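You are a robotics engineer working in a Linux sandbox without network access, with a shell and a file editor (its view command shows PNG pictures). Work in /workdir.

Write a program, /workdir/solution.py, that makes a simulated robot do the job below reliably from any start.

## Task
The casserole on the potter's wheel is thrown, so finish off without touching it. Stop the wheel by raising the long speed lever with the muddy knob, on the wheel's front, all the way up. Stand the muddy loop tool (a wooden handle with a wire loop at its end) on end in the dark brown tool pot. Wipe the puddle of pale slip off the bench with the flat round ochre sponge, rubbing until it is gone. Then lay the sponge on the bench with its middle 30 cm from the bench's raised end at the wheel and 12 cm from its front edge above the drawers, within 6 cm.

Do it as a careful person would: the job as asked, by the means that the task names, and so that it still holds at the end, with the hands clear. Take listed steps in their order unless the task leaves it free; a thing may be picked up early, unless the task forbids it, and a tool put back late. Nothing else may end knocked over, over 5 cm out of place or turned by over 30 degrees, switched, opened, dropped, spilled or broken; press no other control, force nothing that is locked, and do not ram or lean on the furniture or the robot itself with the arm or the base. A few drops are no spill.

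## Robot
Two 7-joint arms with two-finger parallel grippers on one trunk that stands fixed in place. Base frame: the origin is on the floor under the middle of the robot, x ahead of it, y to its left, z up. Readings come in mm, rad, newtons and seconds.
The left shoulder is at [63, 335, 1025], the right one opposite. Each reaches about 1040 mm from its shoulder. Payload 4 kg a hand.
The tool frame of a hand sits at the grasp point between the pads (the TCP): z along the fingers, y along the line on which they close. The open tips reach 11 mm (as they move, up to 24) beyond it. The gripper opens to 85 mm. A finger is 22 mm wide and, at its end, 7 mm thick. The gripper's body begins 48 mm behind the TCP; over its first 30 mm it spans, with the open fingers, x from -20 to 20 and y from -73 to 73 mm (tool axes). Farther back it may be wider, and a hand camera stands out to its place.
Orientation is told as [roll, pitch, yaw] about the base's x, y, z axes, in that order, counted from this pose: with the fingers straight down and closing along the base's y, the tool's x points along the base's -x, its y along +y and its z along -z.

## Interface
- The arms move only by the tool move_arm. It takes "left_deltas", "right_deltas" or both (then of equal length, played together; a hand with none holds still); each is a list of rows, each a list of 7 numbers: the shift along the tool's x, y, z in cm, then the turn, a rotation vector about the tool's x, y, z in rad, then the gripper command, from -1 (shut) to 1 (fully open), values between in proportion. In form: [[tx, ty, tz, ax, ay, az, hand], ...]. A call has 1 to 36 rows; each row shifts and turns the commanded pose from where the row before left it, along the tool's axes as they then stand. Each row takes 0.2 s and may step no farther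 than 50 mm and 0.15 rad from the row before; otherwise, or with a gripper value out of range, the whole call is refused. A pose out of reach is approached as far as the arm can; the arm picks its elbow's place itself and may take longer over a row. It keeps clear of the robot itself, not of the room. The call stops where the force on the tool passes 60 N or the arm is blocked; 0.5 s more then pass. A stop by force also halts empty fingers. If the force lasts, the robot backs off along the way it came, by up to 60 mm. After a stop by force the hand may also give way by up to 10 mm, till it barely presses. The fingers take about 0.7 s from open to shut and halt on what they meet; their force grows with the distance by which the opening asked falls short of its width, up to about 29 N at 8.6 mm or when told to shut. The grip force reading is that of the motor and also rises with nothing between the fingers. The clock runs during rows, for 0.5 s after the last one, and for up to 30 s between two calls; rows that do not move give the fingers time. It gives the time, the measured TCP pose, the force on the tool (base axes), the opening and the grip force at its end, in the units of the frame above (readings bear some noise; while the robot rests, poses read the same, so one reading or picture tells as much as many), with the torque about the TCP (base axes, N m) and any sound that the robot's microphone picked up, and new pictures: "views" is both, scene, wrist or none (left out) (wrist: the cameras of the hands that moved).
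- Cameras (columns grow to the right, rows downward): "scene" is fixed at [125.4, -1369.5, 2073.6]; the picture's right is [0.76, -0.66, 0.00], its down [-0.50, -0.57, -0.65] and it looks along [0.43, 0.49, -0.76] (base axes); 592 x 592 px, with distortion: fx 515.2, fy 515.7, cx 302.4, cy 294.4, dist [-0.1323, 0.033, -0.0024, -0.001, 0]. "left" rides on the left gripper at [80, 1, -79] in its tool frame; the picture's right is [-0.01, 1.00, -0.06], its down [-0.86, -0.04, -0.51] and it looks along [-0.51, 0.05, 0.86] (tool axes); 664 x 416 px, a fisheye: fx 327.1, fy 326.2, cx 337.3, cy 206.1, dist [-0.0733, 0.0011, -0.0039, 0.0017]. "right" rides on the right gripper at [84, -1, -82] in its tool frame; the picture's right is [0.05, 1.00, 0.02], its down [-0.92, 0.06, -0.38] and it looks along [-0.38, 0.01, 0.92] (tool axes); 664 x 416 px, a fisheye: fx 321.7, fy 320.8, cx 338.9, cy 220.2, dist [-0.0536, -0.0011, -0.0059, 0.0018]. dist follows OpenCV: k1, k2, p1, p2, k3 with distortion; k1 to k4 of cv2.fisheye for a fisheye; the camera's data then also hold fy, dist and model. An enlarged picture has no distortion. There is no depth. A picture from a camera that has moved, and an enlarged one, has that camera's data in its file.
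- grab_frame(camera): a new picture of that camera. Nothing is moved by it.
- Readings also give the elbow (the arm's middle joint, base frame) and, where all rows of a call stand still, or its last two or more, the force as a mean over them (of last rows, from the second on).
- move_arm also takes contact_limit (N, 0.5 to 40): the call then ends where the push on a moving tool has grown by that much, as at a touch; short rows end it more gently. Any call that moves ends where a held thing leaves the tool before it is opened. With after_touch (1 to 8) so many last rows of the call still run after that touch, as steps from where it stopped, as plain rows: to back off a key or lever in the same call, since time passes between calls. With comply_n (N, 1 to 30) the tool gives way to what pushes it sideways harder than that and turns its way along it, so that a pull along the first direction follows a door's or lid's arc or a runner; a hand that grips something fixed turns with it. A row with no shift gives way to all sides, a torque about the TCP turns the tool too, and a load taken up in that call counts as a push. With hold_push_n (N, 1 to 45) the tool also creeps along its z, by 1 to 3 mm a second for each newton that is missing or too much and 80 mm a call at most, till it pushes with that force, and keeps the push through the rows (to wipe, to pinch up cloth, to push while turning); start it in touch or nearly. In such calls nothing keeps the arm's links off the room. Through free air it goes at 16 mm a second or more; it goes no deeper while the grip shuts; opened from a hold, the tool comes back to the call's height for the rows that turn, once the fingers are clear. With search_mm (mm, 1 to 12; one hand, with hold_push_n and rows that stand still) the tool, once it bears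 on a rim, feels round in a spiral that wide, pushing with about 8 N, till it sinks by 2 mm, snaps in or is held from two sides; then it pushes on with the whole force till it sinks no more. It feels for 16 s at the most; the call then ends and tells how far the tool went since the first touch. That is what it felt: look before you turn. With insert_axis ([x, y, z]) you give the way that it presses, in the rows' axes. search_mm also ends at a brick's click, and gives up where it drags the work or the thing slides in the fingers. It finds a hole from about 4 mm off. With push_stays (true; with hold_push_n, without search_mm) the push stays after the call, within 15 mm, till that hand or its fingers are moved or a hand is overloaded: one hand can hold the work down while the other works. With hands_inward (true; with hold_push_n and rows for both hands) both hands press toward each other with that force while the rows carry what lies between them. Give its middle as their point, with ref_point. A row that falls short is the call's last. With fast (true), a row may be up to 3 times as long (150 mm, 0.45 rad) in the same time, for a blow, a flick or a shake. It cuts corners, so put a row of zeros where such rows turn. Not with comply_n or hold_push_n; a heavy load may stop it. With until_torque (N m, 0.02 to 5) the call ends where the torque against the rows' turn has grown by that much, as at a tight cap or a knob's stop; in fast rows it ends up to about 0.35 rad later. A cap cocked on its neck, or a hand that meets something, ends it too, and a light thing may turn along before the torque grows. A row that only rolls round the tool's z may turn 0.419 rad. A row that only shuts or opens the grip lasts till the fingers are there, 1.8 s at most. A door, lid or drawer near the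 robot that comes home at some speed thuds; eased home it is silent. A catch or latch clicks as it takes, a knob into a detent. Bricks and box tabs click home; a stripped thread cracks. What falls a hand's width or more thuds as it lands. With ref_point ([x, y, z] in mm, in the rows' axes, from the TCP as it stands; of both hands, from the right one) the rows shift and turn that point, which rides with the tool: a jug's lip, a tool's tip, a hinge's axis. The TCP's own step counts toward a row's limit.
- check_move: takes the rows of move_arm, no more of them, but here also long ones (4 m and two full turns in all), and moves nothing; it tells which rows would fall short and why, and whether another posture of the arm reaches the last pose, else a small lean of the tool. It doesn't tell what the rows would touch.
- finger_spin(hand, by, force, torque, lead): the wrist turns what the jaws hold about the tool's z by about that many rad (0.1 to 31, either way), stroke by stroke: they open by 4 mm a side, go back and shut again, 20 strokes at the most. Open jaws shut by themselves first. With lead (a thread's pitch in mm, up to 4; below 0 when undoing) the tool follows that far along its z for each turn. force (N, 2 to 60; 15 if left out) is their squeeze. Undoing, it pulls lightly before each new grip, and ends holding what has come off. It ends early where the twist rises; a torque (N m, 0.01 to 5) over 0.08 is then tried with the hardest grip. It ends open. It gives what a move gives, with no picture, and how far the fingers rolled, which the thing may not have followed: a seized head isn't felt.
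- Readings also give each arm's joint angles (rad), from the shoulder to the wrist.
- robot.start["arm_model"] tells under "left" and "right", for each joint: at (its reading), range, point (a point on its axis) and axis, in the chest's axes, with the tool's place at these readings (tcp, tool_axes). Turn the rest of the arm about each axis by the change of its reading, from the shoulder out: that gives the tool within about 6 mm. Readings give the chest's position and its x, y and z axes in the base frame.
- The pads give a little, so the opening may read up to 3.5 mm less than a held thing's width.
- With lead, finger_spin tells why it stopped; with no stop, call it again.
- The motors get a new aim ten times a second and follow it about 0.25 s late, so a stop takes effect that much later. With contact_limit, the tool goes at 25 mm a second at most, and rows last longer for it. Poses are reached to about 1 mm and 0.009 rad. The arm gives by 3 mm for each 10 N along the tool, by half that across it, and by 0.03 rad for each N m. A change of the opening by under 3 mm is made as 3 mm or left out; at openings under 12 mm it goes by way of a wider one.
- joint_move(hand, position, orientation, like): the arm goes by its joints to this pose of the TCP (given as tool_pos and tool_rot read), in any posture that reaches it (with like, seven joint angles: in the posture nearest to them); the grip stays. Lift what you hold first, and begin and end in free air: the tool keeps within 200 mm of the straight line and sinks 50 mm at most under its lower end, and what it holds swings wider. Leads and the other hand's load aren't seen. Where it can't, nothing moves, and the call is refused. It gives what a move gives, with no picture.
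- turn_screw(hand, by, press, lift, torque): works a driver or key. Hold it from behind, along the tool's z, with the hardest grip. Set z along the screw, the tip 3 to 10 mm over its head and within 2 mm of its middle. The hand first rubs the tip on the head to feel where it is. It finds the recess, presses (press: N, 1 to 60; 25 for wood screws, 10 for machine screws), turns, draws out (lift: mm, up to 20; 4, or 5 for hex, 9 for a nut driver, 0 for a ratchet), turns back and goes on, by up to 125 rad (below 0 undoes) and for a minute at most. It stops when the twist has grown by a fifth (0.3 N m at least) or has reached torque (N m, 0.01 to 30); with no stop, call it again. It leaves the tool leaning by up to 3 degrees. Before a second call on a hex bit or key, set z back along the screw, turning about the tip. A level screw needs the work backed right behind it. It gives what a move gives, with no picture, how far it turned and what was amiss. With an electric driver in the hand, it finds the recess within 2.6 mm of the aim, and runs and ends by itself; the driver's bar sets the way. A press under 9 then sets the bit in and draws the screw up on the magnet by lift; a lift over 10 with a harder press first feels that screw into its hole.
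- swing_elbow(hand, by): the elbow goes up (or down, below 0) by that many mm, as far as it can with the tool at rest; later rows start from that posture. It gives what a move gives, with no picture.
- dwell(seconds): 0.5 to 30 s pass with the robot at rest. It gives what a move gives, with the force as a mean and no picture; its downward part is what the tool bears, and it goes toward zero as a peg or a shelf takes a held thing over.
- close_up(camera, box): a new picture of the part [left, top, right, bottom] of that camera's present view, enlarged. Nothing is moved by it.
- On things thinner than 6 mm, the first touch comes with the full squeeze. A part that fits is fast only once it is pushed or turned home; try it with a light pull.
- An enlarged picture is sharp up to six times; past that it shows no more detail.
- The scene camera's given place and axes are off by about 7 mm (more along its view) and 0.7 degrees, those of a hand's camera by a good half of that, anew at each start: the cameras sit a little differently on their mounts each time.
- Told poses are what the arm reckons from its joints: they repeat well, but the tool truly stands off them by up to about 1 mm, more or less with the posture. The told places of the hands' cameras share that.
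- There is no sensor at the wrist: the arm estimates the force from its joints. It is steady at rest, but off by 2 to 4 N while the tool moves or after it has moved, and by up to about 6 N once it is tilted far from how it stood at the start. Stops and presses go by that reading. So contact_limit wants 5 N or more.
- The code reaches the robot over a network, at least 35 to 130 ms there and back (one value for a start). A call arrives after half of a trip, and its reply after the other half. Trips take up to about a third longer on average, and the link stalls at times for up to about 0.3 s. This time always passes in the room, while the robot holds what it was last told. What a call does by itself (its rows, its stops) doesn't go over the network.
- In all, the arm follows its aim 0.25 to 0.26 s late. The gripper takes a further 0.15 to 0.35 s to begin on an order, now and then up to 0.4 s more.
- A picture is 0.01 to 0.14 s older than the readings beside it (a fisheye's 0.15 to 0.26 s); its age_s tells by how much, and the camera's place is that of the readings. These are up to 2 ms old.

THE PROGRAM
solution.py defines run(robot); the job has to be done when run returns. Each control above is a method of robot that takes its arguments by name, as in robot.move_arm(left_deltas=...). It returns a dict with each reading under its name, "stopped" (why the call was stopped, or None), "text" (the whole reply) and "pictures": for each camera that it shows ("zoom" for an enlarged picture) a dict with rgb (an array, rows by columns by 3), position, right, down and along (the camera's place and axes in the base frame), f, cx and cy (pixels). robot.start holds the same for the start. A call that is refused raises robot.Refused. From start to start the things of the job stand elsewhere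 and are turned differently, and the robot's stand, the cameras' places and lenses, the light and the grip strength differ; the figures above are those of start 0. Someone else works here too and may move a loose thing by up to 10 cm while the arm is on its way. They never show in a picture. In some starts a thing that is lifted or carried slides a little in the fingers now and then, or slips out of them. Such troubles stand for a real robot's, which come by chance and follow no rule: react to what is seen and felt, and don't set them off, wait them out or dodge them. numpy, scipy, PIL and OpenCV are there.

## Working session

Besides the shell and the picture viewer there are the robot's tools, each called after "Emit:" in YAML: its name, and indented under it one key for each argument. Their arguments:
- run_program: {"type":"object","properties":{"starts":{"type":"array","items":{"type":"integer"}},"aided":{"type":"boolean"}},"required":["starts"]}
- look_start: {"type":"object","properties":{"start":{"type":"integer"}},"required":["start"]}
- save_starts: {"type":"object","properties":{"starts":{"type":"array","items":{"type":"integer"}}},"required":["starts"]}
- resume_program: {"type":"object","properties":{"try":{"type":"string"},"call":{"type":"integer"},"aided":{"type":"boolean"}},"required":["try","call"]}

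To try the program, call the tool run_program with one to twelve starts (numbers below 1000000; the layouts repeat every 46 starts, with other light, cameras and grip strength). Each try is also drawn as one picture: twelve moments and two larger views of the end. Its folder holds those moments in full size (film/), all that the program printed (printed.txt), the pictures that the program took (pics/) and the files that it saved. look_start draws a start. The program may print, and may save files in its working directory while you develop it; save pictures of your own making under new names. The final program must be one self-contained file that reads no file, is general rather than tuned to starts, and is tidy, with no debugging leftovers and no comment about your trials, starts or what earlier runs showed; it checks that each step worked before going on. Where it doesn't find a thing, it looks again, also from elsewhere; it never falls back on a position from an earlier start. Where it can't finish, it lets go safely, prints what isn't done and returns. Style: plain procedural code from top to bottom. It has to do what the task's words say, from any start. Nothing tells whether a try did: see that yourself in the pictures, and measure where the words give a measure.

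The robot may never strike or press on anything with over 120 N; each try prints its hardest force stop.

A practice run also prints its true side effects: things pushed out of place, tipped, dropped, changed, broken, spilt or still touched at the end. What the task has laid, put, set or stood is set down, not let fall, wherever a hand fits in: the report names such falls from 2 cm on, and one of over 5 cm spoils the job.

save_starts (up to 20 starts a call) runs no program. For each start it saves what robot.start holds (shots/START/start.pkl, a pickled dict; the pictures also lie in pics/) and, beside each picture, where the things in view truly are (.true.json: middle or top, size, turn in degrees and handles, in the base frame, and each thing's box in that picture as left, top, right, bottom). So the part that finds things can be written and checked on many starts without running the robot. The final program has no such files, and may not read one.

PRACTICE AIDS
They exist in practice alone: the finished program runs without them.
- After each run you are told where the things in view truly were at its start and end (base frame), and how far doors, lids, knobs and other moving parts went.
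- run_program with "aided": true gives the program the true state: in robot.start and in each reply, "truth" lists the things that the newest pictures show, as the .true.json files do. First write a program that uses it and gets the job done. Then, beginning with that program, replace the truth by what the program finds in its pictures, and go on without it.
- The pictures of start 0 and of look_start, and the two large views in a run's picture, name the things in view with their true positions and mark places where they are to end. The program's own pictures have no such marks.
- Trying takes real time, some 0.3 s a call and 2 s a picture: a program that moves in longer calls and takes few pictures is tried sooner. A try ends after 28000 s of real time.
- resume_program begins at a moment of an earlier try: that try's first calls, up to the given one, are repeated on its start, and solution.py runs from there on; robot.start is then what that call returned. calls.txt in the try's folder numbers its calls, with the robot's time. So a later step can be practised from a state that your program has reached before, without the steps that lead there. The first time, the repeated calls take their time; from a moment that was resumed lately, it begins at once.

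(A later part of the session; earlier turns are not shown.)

View /workdir/runs/037_start82878/film.png

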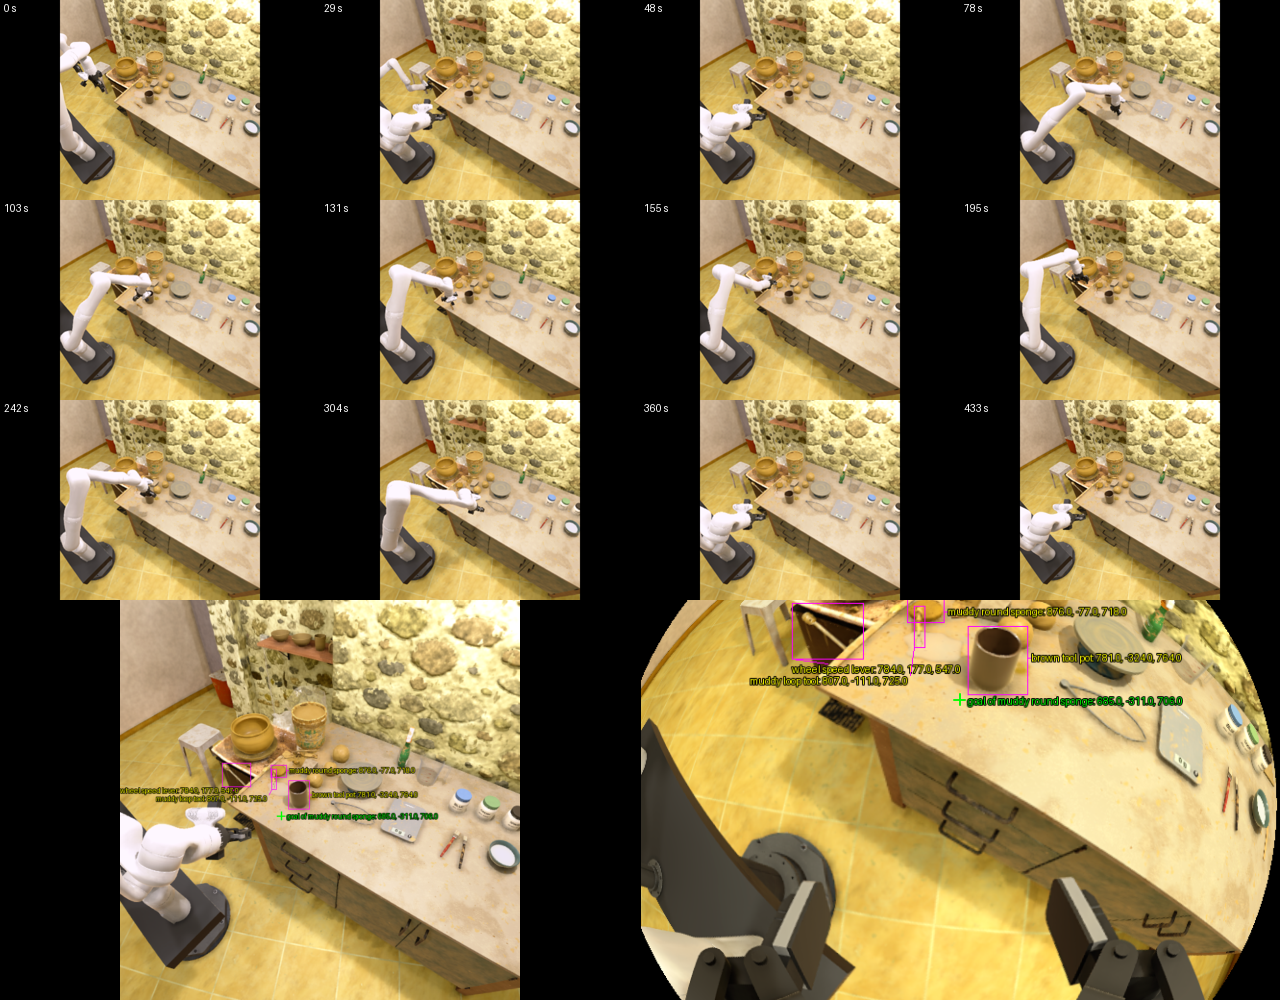

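```bash
cd /workdir && cat src/a_head.py src/b_move.py
```

```text
"""Finish off at the potter's wheel: stop it, put the loop tool away, wipe the bench.

Lengths are in mm and angles in rad. Once the bench is found, all places are in its frame: the
origin is the front corner of its top at the raised end, x runs from the front edge to the wall,
y along the front edge toward the wheel, z up. A pose is a 4 x 4 matrix. The dict `job` holds
the robot, its last readings and what has been found so far.
"""
from itertools import product

import cv2
import numpy as np
from scipy import ndimage
from scipy.spatial import KDTree
from scipy.spatial.transform import Rotation

HANDS = ("left", "right")
X, Y, Z = np.eye(3)
DEG = np.pi / 180
FINGERS_DOWN = np.diag([-1.0, 1.0, -1.0])
OPEN, AROUND_TOOL, SQUEEZED, NEARLY_SHUT = 85.0, 42.0, 50.0, 14.0
CAMERA = np.array([82.0, 0.0, -82.0])
NO_LOAD = np.zeros((0, 5))
ATTEMPTS = 8
HEADINGS = np.arange(-120, 121, 10) * DEG
PRESSES = np.array([6, 6, 10, 10, 14]) * DEG
FIELD = 61 * DEG
WRIST_TO_TCP, ARM_LENGTH = 310.0, 735.0
REST = np.array([-1.23, 0.0, 0.0, 1.8, -0.68, 1.57, 1.97])

# Sizes of the things.
ROD_RADIUS, KNOB_RADIUS, KNOB_MIDDLE, KNOB_STRAIGHT = 6.5, 17.0, 190.0, 9.0
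LEVER_UP = 32.3 * DEG
TOOL_LENGTH, HANDLE_LENGTH, HANDLE_RADIUS = 130.0, 81.0, 7.5
TOOL_BALLS = np.array([[along, 0, 0, 10, 12] for along in (-28, 20, 50, 80)], float)
POT_RADIUS, POT_WALL, POT_HEIGHT, POT_FLOOR = 47.0, 5.0, 115.0, 10.0
SPONGE_RADIUS, SPONGE_HEIGHT = 43.0, 25.0
SPONGE_GOAL = np.array([120.0, -300.0])

# The build of the work place: it tells where to look and what to keep clear of.
BENCH_HEIGHT = 715.0
LIP_WIDTH, LIP_HEIGHT = 26.0, 7.0
TRAY_FRONT = 258.0
LEVER_MOUNT = np.array([238.0, 143.0, -182.0])
KEEP_OUT = np.array([
    [[0, -2000, -800], [900, 0, 0]],           # bench
    [[-40, -2000, -800], [0, -80, -90]],       # drawer handles
    [[0, -26, 0], [450, 0, 7]],                # raised end
    [[272, -26, 0], [318, 0, 20]],             # clay on the raised end
    [[256, 0, -110], [700, 475, -28]],         # splash tray
    [[272, 0, -800], [700, 465, -100]],        # wheel housing
    [[320, 100, -100], [620, 400, 165]],       # casserole
    [[330, -2000, 0], [900, -268, 95]],        # low things at the back of the bench
    [[405, -268, 0], [900, 0, 40]],
    [[240, -2000, 0], [900, -480, 25]],
    [[510, -2000, 0], [900, 70, 270]],         # tall things at the wall
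], float)
BENCH_CELLS = np.mgrid[3:420, -640:-28, 0:1][..., 0].transpose(1, 2, 0).astype(float)
SWEEP = [(130, -280, 0), (250, -160, 30), (220, -420, 10),     # x, y and slant (degrees) of
         (90, -130, 10), (110, -300, 35), (120, -520, 10)]     # looks that cover the bench

# The robot's own body, in the base frame.
TRUNK = np.array([
    [[-100, -100, 0], [100, 100, 700]],        # column
    [[-200, -445, 690], [175, 445, 745]],      # plate
    [[-125, -35, 745], [-55, 35, 1450]],       # neck
    [[-150, -100, 1450], [0, 100, 1700]],      # head
    [[15, -375, 745], [105, -285, 1070]],      # feet of the arms
    [[15, 285, 745], [105, 375, 1070]],
], float)


class Mishap(Exception):
    """An attempt at a step went wrong."""
# ---------------------------------------------------------------- poses

def shift(v):
    T = np.eye(4)
    T[:len(v), 3] = v
    return T


def turn(axis, angle):
    T = np.eye(4)
    T[:3, :3] = Rotation.from_rotvec(axis * angle).as_matrix()
    return T


def apply(T, points):
    return np.asarray(points, float) @ T[:3, :3].T + T[:3, 3]


def norm(v):
    return np.linalg.norm(v, axis=-1)


def unit(v):
    return v / norm(v)[..., None]


def toward(heading):
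    return np.array([np.cos(heading), np.sin(heading)])


def facing(heading, tilt):
    """Fingers leaning from straight down toward the heading, the camera on that side."""
    return turn(Z, heading) @ turn(Y, -tilt) @ turn(X, np.pi)


def tip_reach(width):
    """How far the finger tips reach beyond the TCP at this opening."""
    return np.sqrt(57.15 ** 2 - (width / 2 - 6.2) ** 2) - 33.15


def hand_balls(width):
    """The hand as balls in the tool frame: x, y, z, radius, clearance wanted."""
    tip, half = tip_reach(width), width / 2
    side = np.array([
        [7.5, half + 3.5, tip - 3.5, 3.5, 2], [-7.5, half + 3.5, tip - 3.5, 3.5, 2],
        [0, half + 6, tip - 18, 10, 4], [0, half + 6, tip - 32, 11, 4],
        [0, half + 7, tip - 46, 14, 5], [0, half + 20, tip - 50, 13, 6],
        [0, half / 2 + 38, -55, 14, 8], [0, 57, -78, 14, 8],
        [0, half / 2 + 8, -48, 19, 8], [0, 22, -72, 21, 10], [58, 28, -153, 24, 15]])
    middle = [[0, 0, z, 41, 20] for z in (-125, -160, -200, -245)]
    middle += [[-42, 0, -98, 17, 10], [82, 0, -100, 21, 15], [55, 0, -115, 12, 15]]
    return np.vstack([side, side * [1, -1, 1, 1, 1], middle])


def lowest_tip(T, width):
    tips = hand_balls(width)
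    tips = tips[tips[:, 3] < 4]
    return (apply(T, tips[:, :3])[:, 2] - tips[:, 3]).min()


def tips_at(place, attitude, width, height):
    """The pose with the pads' ends over a place and their lowest corner at this height."""
    T = shift(place) @ attitude @ shift([0, 0, 8 - tip_reach(width)])
    return shift([0, 0, height - lowest_tip(T, width)]) @ T


def raised(T, height):
    """The pose moved straight up to this height, unless it is higher already."""
    return shift([0, 0, max(0.0, height - T[2, 3])]) @ T


# ---------------------------------------------------------------- arm model

def arm_chain(job, hand, q):
    """Tool poses, joint axes and joint points for rows of joint angles."""
    model = job["robot"].start["arm_model"][hand]
    chest = shift(job["now"]["chest position"])
    chest[:3, :3] = np.transpose(job["now"]["chest axes"])
    T = np.tile(np.linalg.inv(job["bench"]) @ chest, (len(q), 1, 1))
    axes, points = [], []
    for axis, point, angle in zip(np.array(model["axis"]), np.array(model["point"]),
                                  (q - model["at"]).T):
        axes.append(T[:, :3, :3] @ axis)
        points.append(T[:, :3, :3] @ point + T[:, :3, 3])
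        joint = np.tile(np.eye(4), (len(q), 1, 1))
        joint[:, :3, :3] = Rotation.from_rotvec(np.outer(angle, axis)).as_matrix()
        joint[:, :3, 3] = point - joint[:, :3, :3] @ point
        T = T @ joint
    tool = shift(model["tcp"])
    tool[:3, :3] = np.transpose(model["tool_axes"])
    return T @ tool, np.stack(axes, 1), np.stack(points, 1)


def pose_gap(A, B):
    """Shift and rotation vector that lead from poses A to poses B."""
    spin = Rotation.from_matrix(B[..., :3, :3] @ np.swapaxes(A[..., :3, :3], -1, -2))
    return B[..., :3, 3] - A[..., :3, 3], spin.as_rotvec()


def between(A, B, part):
    way, spin = pose_gap(A, B)
    T = A.copy()
    T[..., :3, :3] = Rotation.from_rotvec(spin * part).as_matrix() @ A[..., :3, :3]
    T[..., :3, 3] += way * part
    return T


def solve(job, hand, q, goals, rounds):
    """Damped least-squares steps of the joints toward the goal poses."""
    for _ in range(rounds):
        T, axes, points = arm_chain(job, hand, q)
        way, spin = pose_gap(T, goals)
        Jt = np.concatenate([np.cross(axes, T[:, None, :3, 3] - points) / 1000, axes], 2)
        gap = np.concatenate([way / 1000, spin], 1)[..., None]
        step = (Jt @ np.linalg.solve(np.swapaxes(Jt, 1, 2) @ Jt + 2e-4 * np.eye(6), gap))[..., 0]
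        q = q + step / np.maximum(1, np.abs(step).max(1, keepdims=True) / 0.6)
    return q


def box_distance(boxes, points):
    beyond = np.maximum(boxes[:, 0] - points[..., None, :], points[..., None, :] - boxes[:, 1])
    return norm(np.maximum(beyond, 0)).min(-1)


def free_space(job, points, berth=0.0):
    """Distance from points to the furniture, the trunk and (less a berth) the pot.

    The inside of the pot is free only for a hand that brings the tool.
    """
    free = np.minimum(box_distance(KEEP_OUT, points),
                      box_distance(TRUNK, apply(job["bench"], points)))
    if job["pot"] is not None:
        out = norm(points[..., :2] - job["pot"]) - POT_RADIUS
        if len(job["load"]) and not job["pot_filled"]:
            out = np.maximum(out, -out - POT_WALL)
        top = POT_FLOOR + TOOL_LENGTH if job["pot_filled"] else POT_HEIGHT
        over = np.maximum(points[..., 2] - top, 0)
        free = np.minimum(free, np.hypot(np.maximum(out, 0), over) - berth)
    return free


def crowding(job, T, balls, berth=0.0):
    """0 where the hand has the clearance it wants, 1 where it touches."""
    centres = balls[:, :3] @ np.swapaxes(T[..., :3, :3], -1, -2) + T[..., None, :3, 3]
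    clearance = free_space(job, centres, berth) - balls[:, 3]
    return np.maximum(0, 1 - (clearance / balls[:, 4]).min(-1))


def limbs(job, hand, q):
    """Tool poses, and six points each along the upper arm, the forearm and the hand."""
    T, _, points = arm_chain(job, hand, q)
    ends = np.concatenate([points[:, 1::2], T[:, None, :3, 3]], 1)
    return T, np.linspace(ends[:, :-1], ends[:, 1:], 6, axis=2).reshape(len(q), -1, 3)


def strain(job, hand, q, balls, goals=None, berth=0.0):
    """0 for an easy posture, 1 or more at a collision, a joint's end or a missed goal."""
    T, arm = limbs(job, hand, q)
    _, resting = limbs(job, HANDS[1 - HANDS.index(hand)], REST[None])
    apart = norm(arm[:, 6:, None] - resting) - np.repeat([135, 135, 180], 6)
    low, high = np.transpose(job["robot"].start["arm_model"][hand]["range"])
    worst = [crowding(job, T, balls, berth), 1 - apart.min((1, 2)) / 50,
             1 - (free_space(job, arm[:, 6:12]).min(1) - 65) / 50,
             1 - (np.minimum(q - low, high - q).min(1) - 0.05) / 0.3]
    if goals is not None:
        way, spin = pose_gap(T, goals)
        worst.append(norm(way) / 4 + norm(spin) / 0.03 - 0.25)
    return np.max(worst, 0)


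def follow(job, hand, q, goals, balls, steps, berth=0.0):
    """Play straight moves through: the last posture, the worst strain, the joints' travel.

    Away from the ends of a move the pot is given a berth, as a fast arm strays from its line.
    """
    start = arm_chain(job, hand, q)[0]
    way, spin = pose_gap(start, goals)
    length = norm(way) + 200 * norm(spin)
    worst = travel = np.zeros(len(q))
    for part in np.arange(1, steps + 1) / steps:
        aim, before = between(start, goals, part), q
        q = solve(job, hand, q, aim, 3)
        wide = np.minimum(berth, 0.15 * min(part, 1 - part) * length)[:, None]
        worst = np.maximum(worst, strain(job, hand, q, balls, aim, wide))
        travel = travel + np.abs(q - before).max(1)
    whirl = travel / (0.3 + length / 100)
    return q, np.maximum(worst, 2 * whirl - 1.3), travel


def swing(job, hand, q, goals, balls):
    """The same for moves by the joints, which may not stray far from the straight line."""
    first, last = arm_chain(job, hand, q)[0][:, :3, 3], arm_chain(job, hand, goals)[0][:, :3, 3]
    worst = np.zeros(len(q))
    for part in np.arange(1, 11) / 10:
        posture = q + (goals - q) * part
        at = arm_chain(job, hand, posture)[0][:, :3, 3]
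        sunk = np.minimum(first[:, 2], last[:, 2]) - at[:, 2]
        astray = norm(first + (last - first) * part - at)
        worst = np.max([worst, strain(job, hand, posture, balls, berth=15), sunk / 20 - 1.2,
                        astray / 50 - 3], 0)
    return goals, worst, np.abs(goals - q).max(1)


def stretch(job, hand, T):
    """Near 0 where the wrist is within easy reach, 1 at arm's length or close to the shoulder."""
    shoulder = arm_chain(job, hand, REST[None])[2][0, 1]
    far = norm(T[..., :3, 3] - WRIST_TO_TCP * T[..., :3, 2] - shoulder)
    return np.max([((far - 520) / 450) ** 2, 1 - (ARM_LENGTH - 2 - far) / 30, (320 - far) / 55], 0)


def unease(job, hand, T, width):
    """A quick guess at the strain of hand poses, without solving for the joints."""
    return np.maximum(stretch(job, hand, T), crowding(job, T, hand_balls(width)))


def plan(job, hand, routes, costs, width):
    """Ways for this hand to play one of the routes: (cost, hand, route's index, posture).

    The posture is that to swing into by the joints, or None to go there in a straight line.
    """
    balls = hand_balls(width)
    on_the_way = np.vstack([hand_balls(job["width"][hand]), job["load"]])
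    rough = unease(job, hand, routes, width).max(1)
    costs = costs + 3 * rough ** 2
    picks = [i for i in np.argsort(costs) if rough[i] < 1][:70]
    if not picks:
        return []
    routes, now = routes[picks], np.tile(job["now"][hand + "_joint angles"], (len(picks), 1))
    ways = []
    for seed in [None, *product((-0.7, 0.0, 0.7), (1.0, -1.0))]:
        if seed is None:
            first, worst, travel = follow(job, hand, now, routes[:, 0], on_the_way, 14, 20)
        else:
            q = np.tile([0, 0.8, seed[0], 1.5, 0, seed[1], 0], (len(picks), 1))
            q = (solve(job, hand, q, routes[:, 0], 18) + np.pi) % (2 * np.pi) - np.pi
            first, worst, travel = swing(job, hand, now, q, on_the_way)
            worst = np.maximum(worst, strain(job, hand, q, on_the_way, routes[:, 0]))
            lowest = np.minimum(pose(job, hand)[2, 3], routes[:, 0, 2, 3])
            travel = travel + np.where(lowest < 110, 12.0, 1.5)
        q = first
        for leg in range(1, routes.shape[1]):
            q, more, _ = follow(job, hand, q, routes[:, leg], balls, 4)
            worst = np.maximum(worst, more)
        total = costs[picks] + 4 * worst ** 2 + 0.15 * travel + 0.2 * first[:, 2] ** 2
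        ways += [(total[k], hand, picks[k], None if seed is None else first[k])
                 for k in np.flatnonzero(worst < 1)]
    return ways


# ---------------------------------------------------------------- moving

def pose(job, hand):
    T, angles = shift(job["now"][hand + "_tool_pos"]), job["now"][hand + "_tool_rot"]
    T[:3, :3] = Rotation.from_euler("xyz", angles).as_matrix() @ FINGERS_DOWN
    return np.linalg.inv(job["bench"]) @ T


def opening(job, hand):
    return job["now"][hand + "_gripper_width"]


def play(job, hand, rows, **options):
    """Play rows of move_arm; tell why they were stopped, or None."""
    for first in range(0, len(rows), 36):
        part = {hand + "_deltas": np.array(rows[first:first + 36], float).tolist()}
        job["now"] = job["robot"].move_arm(**part, **options)
        if job["now"]["stopped"]:
            return job["now"]["stopped"]
    return None


def move(job, hand, poses, step=40.0, **options):
    """Go through the poses in straight lines, `step` mm a row."""
    rows, last = [], pose(job, hand)
    for goal in poses:
        way, spin = pose_gap(last, goal)
        count, start = int(max(norm(way) / step, norm(spin) / 0.13)) + 1, last
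        for k in range(1, count + 1):
            T = between(start, goal, k / count)
            way, spin = pose_gap(np.eye(4), np.linalg.inv(last) @ T)
            rows.append([*way / 10, *spin, 2 * job["width"][hand] / OPEN - 1])
            last = T
    return play(job, hand, rows, **options)


def arrived(job, hand, T):
    way, spin = pose_gap(pose(job, hand), T)
    return norm(way) < 8 and norm(spin) < 0.06


def check_arrival(job, hand, T):
    """Each time that a hand is stopped or falls short again, the other one gains in favour."""
    if job["now"]["stopped"] or not arrived(job, hand, T):
        job["handicap"][hand] += job["attempt"]
        raise Mishap(job["now"]["stopped"] or "the arm fell short")


def go(job, hand, poses, step=40.0, **options):
    """A move that is to meet nothing and lose nothing."""
    move(job, hand, poses, step, **options)
    check_arrival(job, hand, poses[-1])


def creep(job, hand, poses):
    """The same close to loose things, which may have been moved: slow, and ended by a touch."""
    go(job, hand, poses, 5, contact_limit=15)


def set_fingers(job, hand, width):
    job["width"][hand] = width
    play(job, hand, [[0, 0, 0, 0, 0, 0, 2 * width / OPEN - 1]] * 2)


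def ease_fingers(job, hand, width):
    """Change the opening bit by bit, and move the hand so that the tips keep their depth."""
    widths = 110 - np.geomspace(110 - job["width"][hand], 110 - width, 6)
    job["width"][hand] = width
    rows = []
    for before, after in zip(widths, widths[1:]):
        order = min(1.0, 2 * after / OPEN - 1)
        rows += [[0, 0, 0, 0, 0, 0, order],
                 [0, 0, (tip_reach(before) - tip_reach(after)) / 10, 0, 0, 0, order]]
    play(job, hand, rows)


def swing_to(job, hand, T, posture):
    T = job["bench"] @ T
    angles = Rotation.from_matrix(T[:3, :3] @ FINGERS_DOWN).as_euler("xyz")
    job["now"] = job["robot"].joint_move(hand=hand, position=T[:3, 3].tolist(),
                                         orientation=angles.tolist(),
                                         like=[float(a) for a in posture])


def rest(job, hand):
    """Bring an arm up beside the trunk, from where its camera looks over the work place."""
    T = arm_chain(job, hand, REST[None])[0][0]
    if job["busy"] == hand:
        job["busy"] = None
        move(job, hand, [raised(pose(job, hand), 220)])
    for _ in range(3):
        try:
            swing_to(job, hand, T, REST)
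            break
        except job["robot"].Refused:
            here = pose(job, hand)
            move(job, hand, [raised(between(here, T, 0.4), min(T[2, 3], here[2, 3] + 200))])


def rank_ways(job, routes, costs, width):
    """The ways of both hands to play one of the routes, the cheapest first.

    The costs are one list for both hands or a list for each. With every failed attempt they are
    stirred a little more, so that another way gets its turn.
    """
    ways = []
    stir = np.random.default_rng(job["attempt"]).random((len(HANDS), len(routes)))
    for hand, own in zip(HANDS, costs + 0.25 * max(0, job["attempt"] - 1) * stir):
        if len(job["load"]) and hand != job["busy"]:
            continue
        change = 0.0 if job["busy"] in (hand, None) else 0.4
        across = apply(job["bench"], routes[0, -1, :3, 3])[1] * (1 if hand == "right" else -1)
        own = own + change + max(0, across) / 400 + job["handicap"][hand]
        ways += plan(job, hand, routes, own, width)
    return sorted(ways, key=lambda way: way[0])


def approach(job, what, routes, costs, width):
    """Choose a hand and one of the routes, and go to its first pose: (hand, route's index)."""
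    routes = np.array(routes)
    ways = rank_ways(job, routes, costs, width)
    for height in (110, 190):
        if not ways and job["busy"] and pose(job, job["busy"])[2, 3] < height:
            go(job, job["busy"], [raised(pose(job, job["busy"]), height)], 25)
            print("   raised to", height)  #dbg
            ways = rank_ways(job, routes, costs, width)
    if not ways and routes[:, 0, 2, 3].max() < 190:
        from_above = [[raised(route[0], 200), *route] for route in routes]
        hand, index = approach(job, what, from_above, costs, width)
        print("   from above")  #dbg
        go(job, hand, routes[index, :1], 25)
        return hand, index
    for _, hand, index, posture in ways[:12]:
        if job["busy"] not in (hand, None):
            rest(job, job["busy"])
        job["busy"] = hand
        try:
            if posture is None:
                move(job, hand, [routes[index, 0]])
            else:
                swing_to(job, hand, routes[index, 0], posture)
        except job["robot"].Refused:
            continue
        check_arrival(job, hand, routes[index, 0])
        print("   approach", what, hand, "swing" if posture is not None else "", "%.1f" % _)  #dbg
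        return hand, index
    raise Mishap("no arm reaches " + what)
```

```bash
cd /workdir && cat src/c_see.py
```

```text
# ---------------------------------------------------------------- pictures

def to_pixels(view, points):
    """Column and row at which a camera sees points of the base frame."""
    q = (points - view["position"]) @ np.transpose([view["right"], view["down"], view["along"]])
    off = norm(q[..., :2]) + 1e-9
    angle = np.arctan2(off, q[..., 2])
    out, terms = angle, list(view.get("dist", []))
    if view.get("model") != "fisheye":
        out, terms = np.tan(np.minimum(angle, FIELD)), terms[:2]
    out = out * np.polyval(terms[::-1] + [1], out ** 2)
    focal = np.array([view["f"], view.get("fy", view["f"])])
    pixels = q[..., :2] * (out / off)[..., None] * focal + [view["cx"], view["cy"]]
    return np.where(angle[..., None] < FIELD, pixels, -1000.0)


def blank(view, points):
    """Mark as unseen (NaN) what lies behind a body with these corners in the base frame."""
    outline = to_pixels(view, points)
    outline = outline[outline[..., 0] != -1000].clip(-9999, 9999).astype(np.int32)
    if len(outline):
        cv2.fillConvexPoly(view["colours"], cv2.convexHull(outline), (np.nan,) * 3)


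def make_view(job, shot, camera):
    """A picture that is blank where the camera's own hand or its load hide the room."""
    view = dict(shot, shot=shot, camera=camera, colours=shot["rgb"].astype(np.float32))
    if camera in HANDS:
        T = job["bench"] @ pose(job, camera)
        view["position"] = shot["position"] + T[:3, :3] @ job["camera_error"][camera]
        load = job["load"] if camera == job["busy"] else NO_LOAD
        balls = np.vstack([hand_balls(opening(job, camera)), load])
        for ball in balls[balls[:, 2] > -80]:
            blank(view, apply(T, ball[:3]) + (ball[3] + 2) * unit(grid(*[[-3, -1, 1, 3]] * 3)))
    return view


def without_pot(job, view):
    view = dict(view, colours=view["colours"].copy())
    if job["pot"] is not None:
        foot = [*job["pot"], 0] + (POT_RADIUS + 1) * circle(24)
        blank(view, apply(job["bench"], [foot, foot + POT_HEIGHT * Z]))
    return view


def picture(job, camera):
    """A new view, taken once the arm has settled: pictures are older than their readings."""
    job["now"] = job["robot"].dwell(seconds=0.5)
    return make_view(job, job["robot"].grab_frame(camera=camera)["pictures"][camera], camera)


def close_up(job, view, place, radius):
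    """An enlarged picture of a place in the camera's present view."""
    rim = to_pixels(view, apply(job["bench"], place + radius * circle(16)))
    rim = np.clip(rim[rim[:, 0] > -1000], 0, np.array(view["rgb"].shape[1::-1]) - 1)
    if len(rim) == 0 or np.ptp(rim, axis=0).min() < 20:
        return view
    box = [int(side) for side in (*rim.min(0), *rim.max(0))]
    shot = job["robot"].close_up(camera=view["camera"], box=box)["pictures"]["zoom"]
    return make_view(job, shot, view["camera"])


def grid(*axes):
    return np.stack(np.meshgrid(*axes, indexing="ij"), -1).astype(float)


def circle(count):
    angles = np.arange(count) * 2 * np.pi / count
    return np.stack([np.cos(angles), np.sin(angles), 0 * angles], -1)


def sample(job, view, points):
    """The colours that a view shows at points."""
    pixels = to_pixels(view, apply(job["bench"], points)).astype(np.float32)
    colours = cv2.remap(view["colours"], pixels.reshape(len(points), -1, 2), None,
                        cv2.INTER_LINEAR, borderValue=(np.nan,) * 3)
    return colours.reshape(points.shape)


def eye(job, view):
    return apply(np.linalg.inv(job["bench"]), view["position"])


def on_bench(job, view, points, end=-LIP_WIDTH):
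    """The same, but blank where the points are not seen against the bench's top."""
    camera = eye(job, view)
    behind = camera + (points - camera) * camera[2] / (camera[2] - points[..., 2:])
    inside = (behind[..., :1] > 3) & (behind[..., 1:2] < end)
    return np.where(inside, sample(job, view, points), np.nan)


def light(colours):
    return np.log(colours.mean(-1) + 15)


def pallor(colours):
    """High for the bench's top, lower for the reddish floor and for shade."""
    return 2.5 * np.log(colours[..., 1] + 40) - 1.5 * np.log(colours[..., 0] + 40)


def warmth(colours):
    """High for ochre, low for the pale slip."""
    return np.log((colours[..., :2].mean(-1) + 15) / (colours[..., 2] + 15))


def glow(colours):
    """High for the sponge, lower for what is warm but dark."""
    return warmth(colours) + 0.2 * light(colours)


def brownness(colours):
    """High for the muddy handle."""
    return warmth(colours) - 0.3 * light(colours)


def gloom(colours):
    """High for the dark brown pot."""
    return 0.3 * warmth(colours) - light(colours)


def capped(step, typical):
    """Contrasts squeezed into -1 to 1, so that no single edge prevails; 0 where unseen."""
    return np.nan_to_num(step / (np.abs(step) + typical))


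def climb(score, start, spans, count=7, rounds=4):
    """Search ever finer grids for the parameters with the best score."""
    best, spans = np.array(start, float), np.array(spans, float)
    for _ in range(rounds):
        steps = [np.linspace(-span, span, count if span else 1) for span in spans]
        rows = best + grid(*steps).reshape(-1, len(best))
        best, spans, count = rows[np.argmax(score(rows))], spans * 2 / (count - 1), 7
    return best


def placed(points, lines):
    """The points turned about z and shifted, once for each line (x, y, yaw)."""
    turns = Rotation.from_rotvec(lines * Z).as_matrix()
    return points @ np.swapaxes(turns, 1, 2) + lines[:, None] * (X + Y)


def camera_error(hand, replies):
    """How far a hand's camera sits off its told place, from where it sees the open finger tips."""
    tip, half = tip_reach(OPEN) - 1, OPEN / 2
    edges = [([-10, half, z], -X) for z in tip - np.arange(4, 27, 2)]
    edges += [([10, half + 1.5, z], X) for z in tip - np.arange(4, 27, 4)]
    edges += [([10.5, half + 6.5, z], X) for z in tip - np.arange(2, 12, 2)]
    edges += [([x, half, tip], Z) for x in np.arange(-7, 7.1, 1.4)]
    edges += [([10.5, half + y, tip], X) for y in np.arange(1, 5.6, 0.6)]
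    points, outward = (np.vstack([part, part * [1, -1, 1]]) for part in np.swapaxes(edges, 0, 1))

    def score(errors):
        total = -0.02 * norm(errors) ** 2
        for reply, depth in product(replies, (0.7, 1.8)):
            shot = reply["pictures"][hand]
            view = dict(shot, colours=np.log(shot["rgb"] + np.float32(15)))
            frame = {"bench": pose({"now": reply, "bench": np.eye(4)}, hand)}
            outer, inner = (sample(frame, view, points + side * outward - errors[:, None])
                            for side in (depth, -depth))
            total = total + capped(norm(outer - inner), 0.5).sum(1)
        return total

    return climb(score, [0, 0, 0], [13, 13, 13], 19)


# ---------------------------------------------------------------- finding the bench

def bench_outline():
    """Points on the bench's front edge and raised end, and the ways inward from them."""
    front = [[0, y, 0] for y in np.arange(-700, -39, 20)]
    end = [[x, 0, LIP_HEIGHT] for x in np.arange(10, 231, 10)]
    return np.array(front + end, float), np.array([X] * len(front) + [-Y] * len(end))


def search_bench(job, views):
    """Where the pale top and the wheel's tray stand out from the floor: a rough frame."""
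    cell, reach = 6.0, 130
    xs, ys = np.arange(120, 800, cell), np.arange(-700, 450, cell)
    level = grid(*[c[0] + cell * np.arange(-reach, len(c) + reach) for c in (xs, ys)],
                 [BENCH_HEIGHT])
    slopes = 0
    for view in views:
        colours = sample(dict(job, bench=np.eye(4)), view, level[:, :, 0])
        slope = np.stack(np.gradient(pallor(colours)), -1)
        slope = np.nan_to_num(slope / (norm(slope)[..., None] + 0.1))
        blur = 1.5 if view["camera"] in HANDS else 3.0
        slopes = slopes + blur * cv2.GaussianBlur(slope, (0, 0), blur)
    marks = list(zip(*bench_outline()))
    marks += [([TRAY_FRONT - 25, y, 0], 0.5 * X) for y in range(60, 420, 20)]
    marks += [([0, y, 0], -X) for y in range(30, 170, 20)]      # the edges end at the corner
    marks += [([x, 0, 0], Y) for x in range(-170, -29, 20)]
    points, inward = np.swapaxes(marks, 0, 1)
    found = []
    for yaw in np.arange(-70, 71) * DEG:
        cells = reach + np.round(apply(turn(Z, yaw), points) / cell).astype(int)
        votes = sum(slopes[i:i + len(xs), j:j + len(ys)] @ way[:2].astype(np.float32)
                    for (i, j, _), way in zip(cells, apply(turn(Z, yaw), inward)))
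        i, j = np.unravel_index(np.argmax(votes), votes.shape)
        found.append((votes[i, j], xs[i], ys[j], yaw))
    _, x, y, yaw = max(found)
    return shift([x, y, BENCH_HEIGHT]) @ turn(Z, yaw)


def fit_bench(job, views):
    """Fit the bench's frame to the edges of its top: (frame, share of them that was seen)."""
    points, inward = bench_outline()

    def steps(rows, depth):
        inner, outer = (np.array([pallor(sample(job, view, placed(points + side * inward, rows)))
                                  for view in views]) for side in (depth, -depth))
        return capped(inner - outer, 0.3)

    best = climb(lambda rows: (steps(rows, 6.0) + steps(rows, 2.5)).sum((0, 2)),
                 [0, 0, 0], [30, 30, 3.5 * DEG], 15, 3)
    frame = job["bench"] @ shift(best[:2]) @ turn(Z, best[2])
    return frame, (steps(best[None], 8.0).max(0) > 0.2).mean()


# ---------------------------------------------------------------- finding the lever

def lever_outline(pivots, angles, camera):
    """Points on the outline of rod and knob as a camera there sees it, and the ways outward."""
    axis = np.stack([0 * angles, np.cos(angles), np.sin(angles)], -1)[:, None]
    sight = unit(pivots[:, None] + KNOB_MIDDLE * axis - camera)
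    across = unit(np.cross(axis, sight))
    marks = [(s, ROD_RADIUS, a) for s in range(35, 150, 14) for a in (90, -90)]
    marks += [(KNOB_MIDDLE + KNOB_STRAIGHT, KNOB_RADIUS, a) for a in range(-90, 91, 18)]
    marks += [(KNOB_MIDDLE - KNOB_STRAIGHT, KNOB_RADIUS, side * a)
              for a in range(90, 145, 18) for side in (1, -1)]
    along, radius, around = np.transpose(marks)[..., None]
    outward = np.cos(around * DEG) * np.cross(sight, across) + np.sin(around * DEG) * across
    return pivots[:, None] + along * axis + radius * outward, outward


def find_lever(job, views, pivot, doubt):
    """The pale lever before the dark housing, pivoted within `doubt`: (pivot, angle) or None."""
    def steps(rows, view, depth):
        points, outward = lever_outline(rows[:, :3], rows[:, 3], eye(job, view))
        inner, outer = (pallor(sample(job, view, points + side * outward))
                        for side in (-depth, depth))
        return capped(inner - outer, 0.6)

    def score(rows):
        fit = sum(steps(rows, view, depth).sum(1) for view in views for depth in (1.5, 4.0))
        return fit - (norm(rows[:, :3] - pivot) / 12) ** 2

    best = climb(score, [*pivot, LEVER_UP / 2], [doubt, doubt, doubt, 0.6 * LEVER_UP], 11, 1)
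    for reach in (0.4, 0.2, 0.1):
        best = climb(score, best, reach * np.array([doubt, doubt, doubt, 8 * DEG]), 7, 2)
    if max((steps(best[None], view, 5.0) > 0.25).mean() for view in views) < 0.6:
        return None
    return best[:3], best[3]


# ---------------------------------------------------------------- finding the pot and the sponge

def bench_colour(job, view):
    colours = sample(job, view, grid(range(20, 330, 10), range(-600, -40, 10), [0])).reshape(-1, 3)
    colours = colours[np.isfinite(colours[:, 0])]
    return np.median(colours, 0) if len(colours) else np.full(3, np.nan)


def find_disc(job, view, measure, least, radius, height, share):
    """The level disc whose measure tops its surroundings', and the bench's by `least`, or None."""
    floor = measure(bench_colour(job, view)) + least

    def rings(centres, side):
        return centres[:, None] + (radius + side) * circle(36)

    def steps(centres):
        inner, outer = (measure(on_bench(job, view, rings(centres, side), 0)) for side in (-9, 9))
        in_the_open = box_distance(KEEP_OUT, centres * [1, 1, 0] + 15 * Z) > 0
        return np.maximum(0, capped(inner - np.fmax(outer, floor), least)) * in_the_open[:, None]

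    def edge(centres):
        return sum(capped(measure(sample(job, view, rings(centres, -depth)))
                          - measure(sample(job, view, rings(centres, depth))), least)
                   for depth in (2, 5)).sum(1)

    best = climb(lambda rows: steps(rows).sum(1), [230, -350, height], [230, 330, 0], 100, 1)
    best = climb(edge, best, [9, 9, 0], 7, 3)
    job["dbg"] = (100 * np.sort(steps(best[None])[0])[[3, 14]]).astype(int)  #dbg
    steep = unit(eye(job, view) - best)[2] > 0.45
    return best[:2] if steep and (steps(best[None]) > 0.32).mean() > share else None


def find_pot(job, view, share=0.6):
    return find_disc(job, view, gloom, 0.5, POT_RADIUS - POT_WALL, POT_HEIGHT, share)


def pot_beneath(job, view):
    """Whether the pot's dark mouth shows beside the fingers, as far as they let it."""
    mouth = [*job["pot"], POT_HEIGHT] + (POT_RADIUS - POT_WALL - 3) * circle(120)
    darker = gloom(sample(job, view, mouth)) - gloom(bench_colour(job, view))
    print("  beneath", (darker > 0.6).sum(), (darker < 0.6).sum())  #dbg
    return (darker < 0.6).sum() < 8 + 2.5 * (darker > 0.6).sum()


def find_sponge(job, view):
    return find_disc(job, without_pot(job, view), glow, 0.14, SPONGE_RADIUS, 15.0, 0.6)


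# ---------------------------------------------------------------- finding the loop tool

def lying(line):
    """The pose of the tool on the bench: origin in the middle of its handle, x toward the loop."""
    return shift([*line[:2], HANDLE_RADIUS]) @ turn(Z, line[2])


def handle_score(job, view, lines):
    """How well lines (x, y, yaw) match a mottled brown bar with bare bench on both sides."""
    points = grid(np.linspace(-33, 33, 12), [-12, -4.5, 0, 4.5, 12], [HANDLE_RADIUS])
    colours = on_bench(job, view, placed(points.reshape(-1, 3), lines))
    colours = colours.reshape(len(lines), -1, 5, 3)
    brown, bench = brownness(colours), brownness(bench_colour(job, view))
    inside = np.minimum(brown[..., 1:3].mean(-1), brown[..., 2:4].mean(-1))
    beside = np.maximum(brown[..., 0], brown[..., 4])
    mottle = np.abs(np.diff(light(colours), axis=1)) @ [-1, 0.5, 1, 0.5, -1]
    bar = capped(inside - beside - 2 * np.maximum(0, beside - bench - 0.35), 0.3).mean(1)
    mottle = capped(mottle, 0.15).mean(1)
    return 0.4 * bar + 0.6 * np.minimum(bar, mottle)


def align(job, view, line):
    """Shift a line sideways and turn it, till the handle's sides lie along it."""
    def lines(rows):
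        return line + rows[:, :1] * lying(line)[:3, 1] + rows[:, 1:] * Z

    def brown(rows, side):
        half = HANDLE_RADIUS + side
        points = grid(range(-32, 33, 4), [-half, half], [HANDLE_RADIUS])
        return brownness(on_bench(job, view, placed(points.reshape(-1, 3), lines(rows))))

    def score(rows):
        return sum(capped(brown(rows, -depth) - brown(rows, depth), 0.4) for depth in (2, 4)).sum(1)

    return lines(climb(score, [0, 0], [7, 12 * DEG], 15, 3)[None])[0]


def tool_profile(job, view, line, along):
    """Signs of the tool along a line, from -1 to 1: a brown bar, edges as wide as it, any edges."""
    strip = on_bench(job, view, apply(lying(line), grid(along, range(-26, 27), [0])[:, :, 0]))
    strip = cv2.GaussianBlur(strip, (3, 7), sigmaX=0.8, sigmaY=1.5)
    halves = np.array([strip[:, 26:], strip[:, 26::-1]])
    inside, beside = halves[:, :, 1:7].mean(2), halves[:, :, 12:15].mean(2)
    brown = warmth(inside) - warmth(beside) + 0.3 * np.abs(light(inside) - light(beside))
    edges = norm(np.diff(np.log(halves + 15), 2, axis=2)) + 0.005
    plain = np.fmin(*edges[..., 14:].mean(2))
    wide, lined = (np.log(edges[..., span].mean(2).min(0) / plain) for span in np.s_[6:9, :11])
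    return np.array([capped(brown.min(0) - 0.17, 0.1), capped(wide - 0.9, 0.3),
                     capped(lined - 0.5, 0.3)])


def tool_ends(job, view, line):
    """Slide the tool, either way round, along a line to where it fits: (line, whether for sure)."""
    along, tool = np.arange(-100, 150), np.arange(TOOL_LENGTH)
    handle, loop = tool < HANDLE_LENGTH, tool > TOOL_LENGTH - 25
    fits = []
    for turned in (line, line + np.pi * Z):
        brown, wide, lined = tool_profile(job, view, turned, along)
        of_handle = np.correlate(1.5 * brown + wide + lined, handle)
        scores = of_handle + np.correlate(wide, loop) + np.correlate(lined, ~handle)
        best = np.argmax(scores)
        fits.append((scores[best], of_handle[best],
                     turned + (along[best] + HANDLE_LENGTH / 2) * lying(turned)[:3, 0]))
    (reverse, _, _), (score, of_handle, line) = sorted(fits, key=lambda fit: fit[0])
    job["dbg"] = "%d %d" % (of_handle, score - reverse)  #dbg
    return line, of_handle > 105 and score > reverse + 15


def find_tool(job, view):
    """The loop tool on the bench: x and y of the handle's middle, yaw toward the loop; or None."""
    view, cells = without_pot(job, view), BENCH_CELLS[::3, ::3] + HANDLE_RADIUS * Z
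    brown = brownness(on_bench(job, view, cells)) - brownness(bench_colour(job, view))
    brown = ndimage.uniform_filter(np.nan_to_num(brown), 3)
    narrow = brown - 1.5 * np.abs(ndimage.grey_opening(brown, 9))
    narrow[box_distance(KEEP_OUT[3:], cells) < 25] = -1
    places = cells.reshape(-1, 3)[np.argsort(-narrow, axis=None)[:1000]] * [1, 1, 0]
    lines = np.vstack([places + yaw * Z for yaw in np.arange(0, 180, 6) * DEG])
    scores = handle_score(job, view, lines)
    for _ in range(3):
        if scores.max() < 0.22:
            break
        line = lines[np.argmax(scores)]
        scores[norm(lines[:, :2] - line[:2]) < 50] = 0
        near = without_pot(job, close_up(job, view, line * [1, 1, 0], 130))
        for _ in range(2):
            line, sure = tool_ends(job, near, align(job, near, line))
        if sure:
            return line
    return None


def tool_stays(job, view, line):
    """Whether the handle, as far as it can be seen, still lies on this line from end to end."""
    view = without_pot(job, view)
    signs = tool_profile(job, view, align(job, view, line), np.arange(-72, 40))
    beyond, _, *handle = signs.reshape(3, 7, -1).mean((0, 2))
    job["dbg"] = (np.array([beyond, *handle]) * 100).astype(int)  #dbg
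    return beyond < 0.25 and min(handle) > -0.15


def pot_holds_tool(job, view):
    """Whether the ochre handle shows in the pot's dark mouth."""
    radii = np.sqrt(np.linspace(3 ** 2, 37 ** 2, 20))
    mouth = [*job["pot"], POT_HEIGHT] + radii[:, None, None] * circle(60)
    colours, bench = sample(job, view, mouth), bench_colour(job, view)
    ochre = (light(colours) > light(bench) - 0.9) & (warmth(colours) > warmth(bench) + 0.1)
    print("  ochre in pot %d" % (1000 * ochre.mean()))  #dbg
    return ochre.mean() > 0.035


# ---------------------------------------------------------------- finding the slip

def patches(mask):
    """Each patch of a mask, holes filled, in a box with some room around it: (box, patch)."""
    labels, _ = ndimage.label(mask)
    for label, box in enumerate(ndimage.find_objects(labels), 1):
        box = tuple(slice(max(0, side.start - 7), side.stop + 7) for side in box)
        if 8 < (labels[box] == label).sum() < 30000:
            yield box, ndimage.binary_fill_holes(labels[box] == label)


def find_slip(job, view):
    """Which of the BENCH_CELLS lie in sharply rimmed patches paler than the bench around them."""
    colours = cv2.GaussianBlur(sample(job, view, BENCH_CELLS), (5, 5), 1)
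    bench = bench_colour(job, view)
    warm, bright = warmth(colours) - warmth(bench), light(colours) - light(bench)
    edge = norm(norm(np.stack(np.gradient(np.log(colours + 15), axis=(0, 1)), -1)))
    rim = ndimage.maximum_filter(np.nan_to_num(edge), 7) > 0.015
    masks = [warm + 5 * edge < level for level in np.arange(-0.3, 0.15, 0.015)]
    masks += [ndimage.binary_opening(edge < level, iterations=6) for level in (0.008, 0.012, 0.016)]
    slip = np.zeros(warm.shape, bool)
    for mask in masks:
        for box, patch in patches(mask):
            away, nearest = ndimage.distance_transform_edt(~patch, return_indices=True)
            warmer, brighter = ((shade[box] - shade[box][tuple(nearest)])[(away > 3) & (away < 6)]
                                for shade in (warm, bright))
            hull = cv2.convexHull(np.argwhere(patch))
            plump = patch.sum() > max(3000, 0.9 * cv2.contourArea(hull))
            if (rim[box][away == 1].mean() > 0.85 and np.median(bright[box][patch]) > -0.4
                    and ((warmer > 0.045) & (brighter > -0.2)).mean() > (0.55 if plump else 0.9)):
                slip[box] |= away < 1.5
    return slip


def find_puddle(job, view):
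    """The places (x, y) under the largest patch of slip, or None if that is no puddle."""
    labels, _ = ndimage.label(find_slip(job, view) & (box_distance(KEEP_OUT, BENCH_CELLS + Z) > 0))
    sizes = np.bincount(labels[labels > 0], minlength=1)
    return BENCH_CELLS[labels == np.argmax(sizes), :2] if sizes.max() > 4000 else None


def find_bare_spot(job, view, used):
    """A place near the front edge where nothing lies on the bench, apart from those used."""
    spots = grid([60, 85, 110], range(-480, -79, 20), [0]).reshape(-1, 3)
    around = np.vstack([radius * circle(60) for radius in range(5, 51, 5)])
    brown = brownness(sample(job, view, spots[:, None] + around))
    brown = np.nan_to_num(brown - brownness(bench_colour(job, view)), nan=0.5)
    clutter = (np.abs(brown) ** 3).mean(1) + sum(norm(spots[:, :2] - spot) < 110 for spot in used)
    touches = np.array([shift(spot + 100 * Z) @ facing(0, 0) for spot in spots])
    far = np.minimum(*(stretch(job, hand, touches) for hand in HANDS))
    print("  clutter", (1000 * np.percentile(clutter, [0, 10, 30, 50])).round(1), far.max())  #dbg
    return spots[np.argmin(clutter + far ** 3 / 2000), :2]
```

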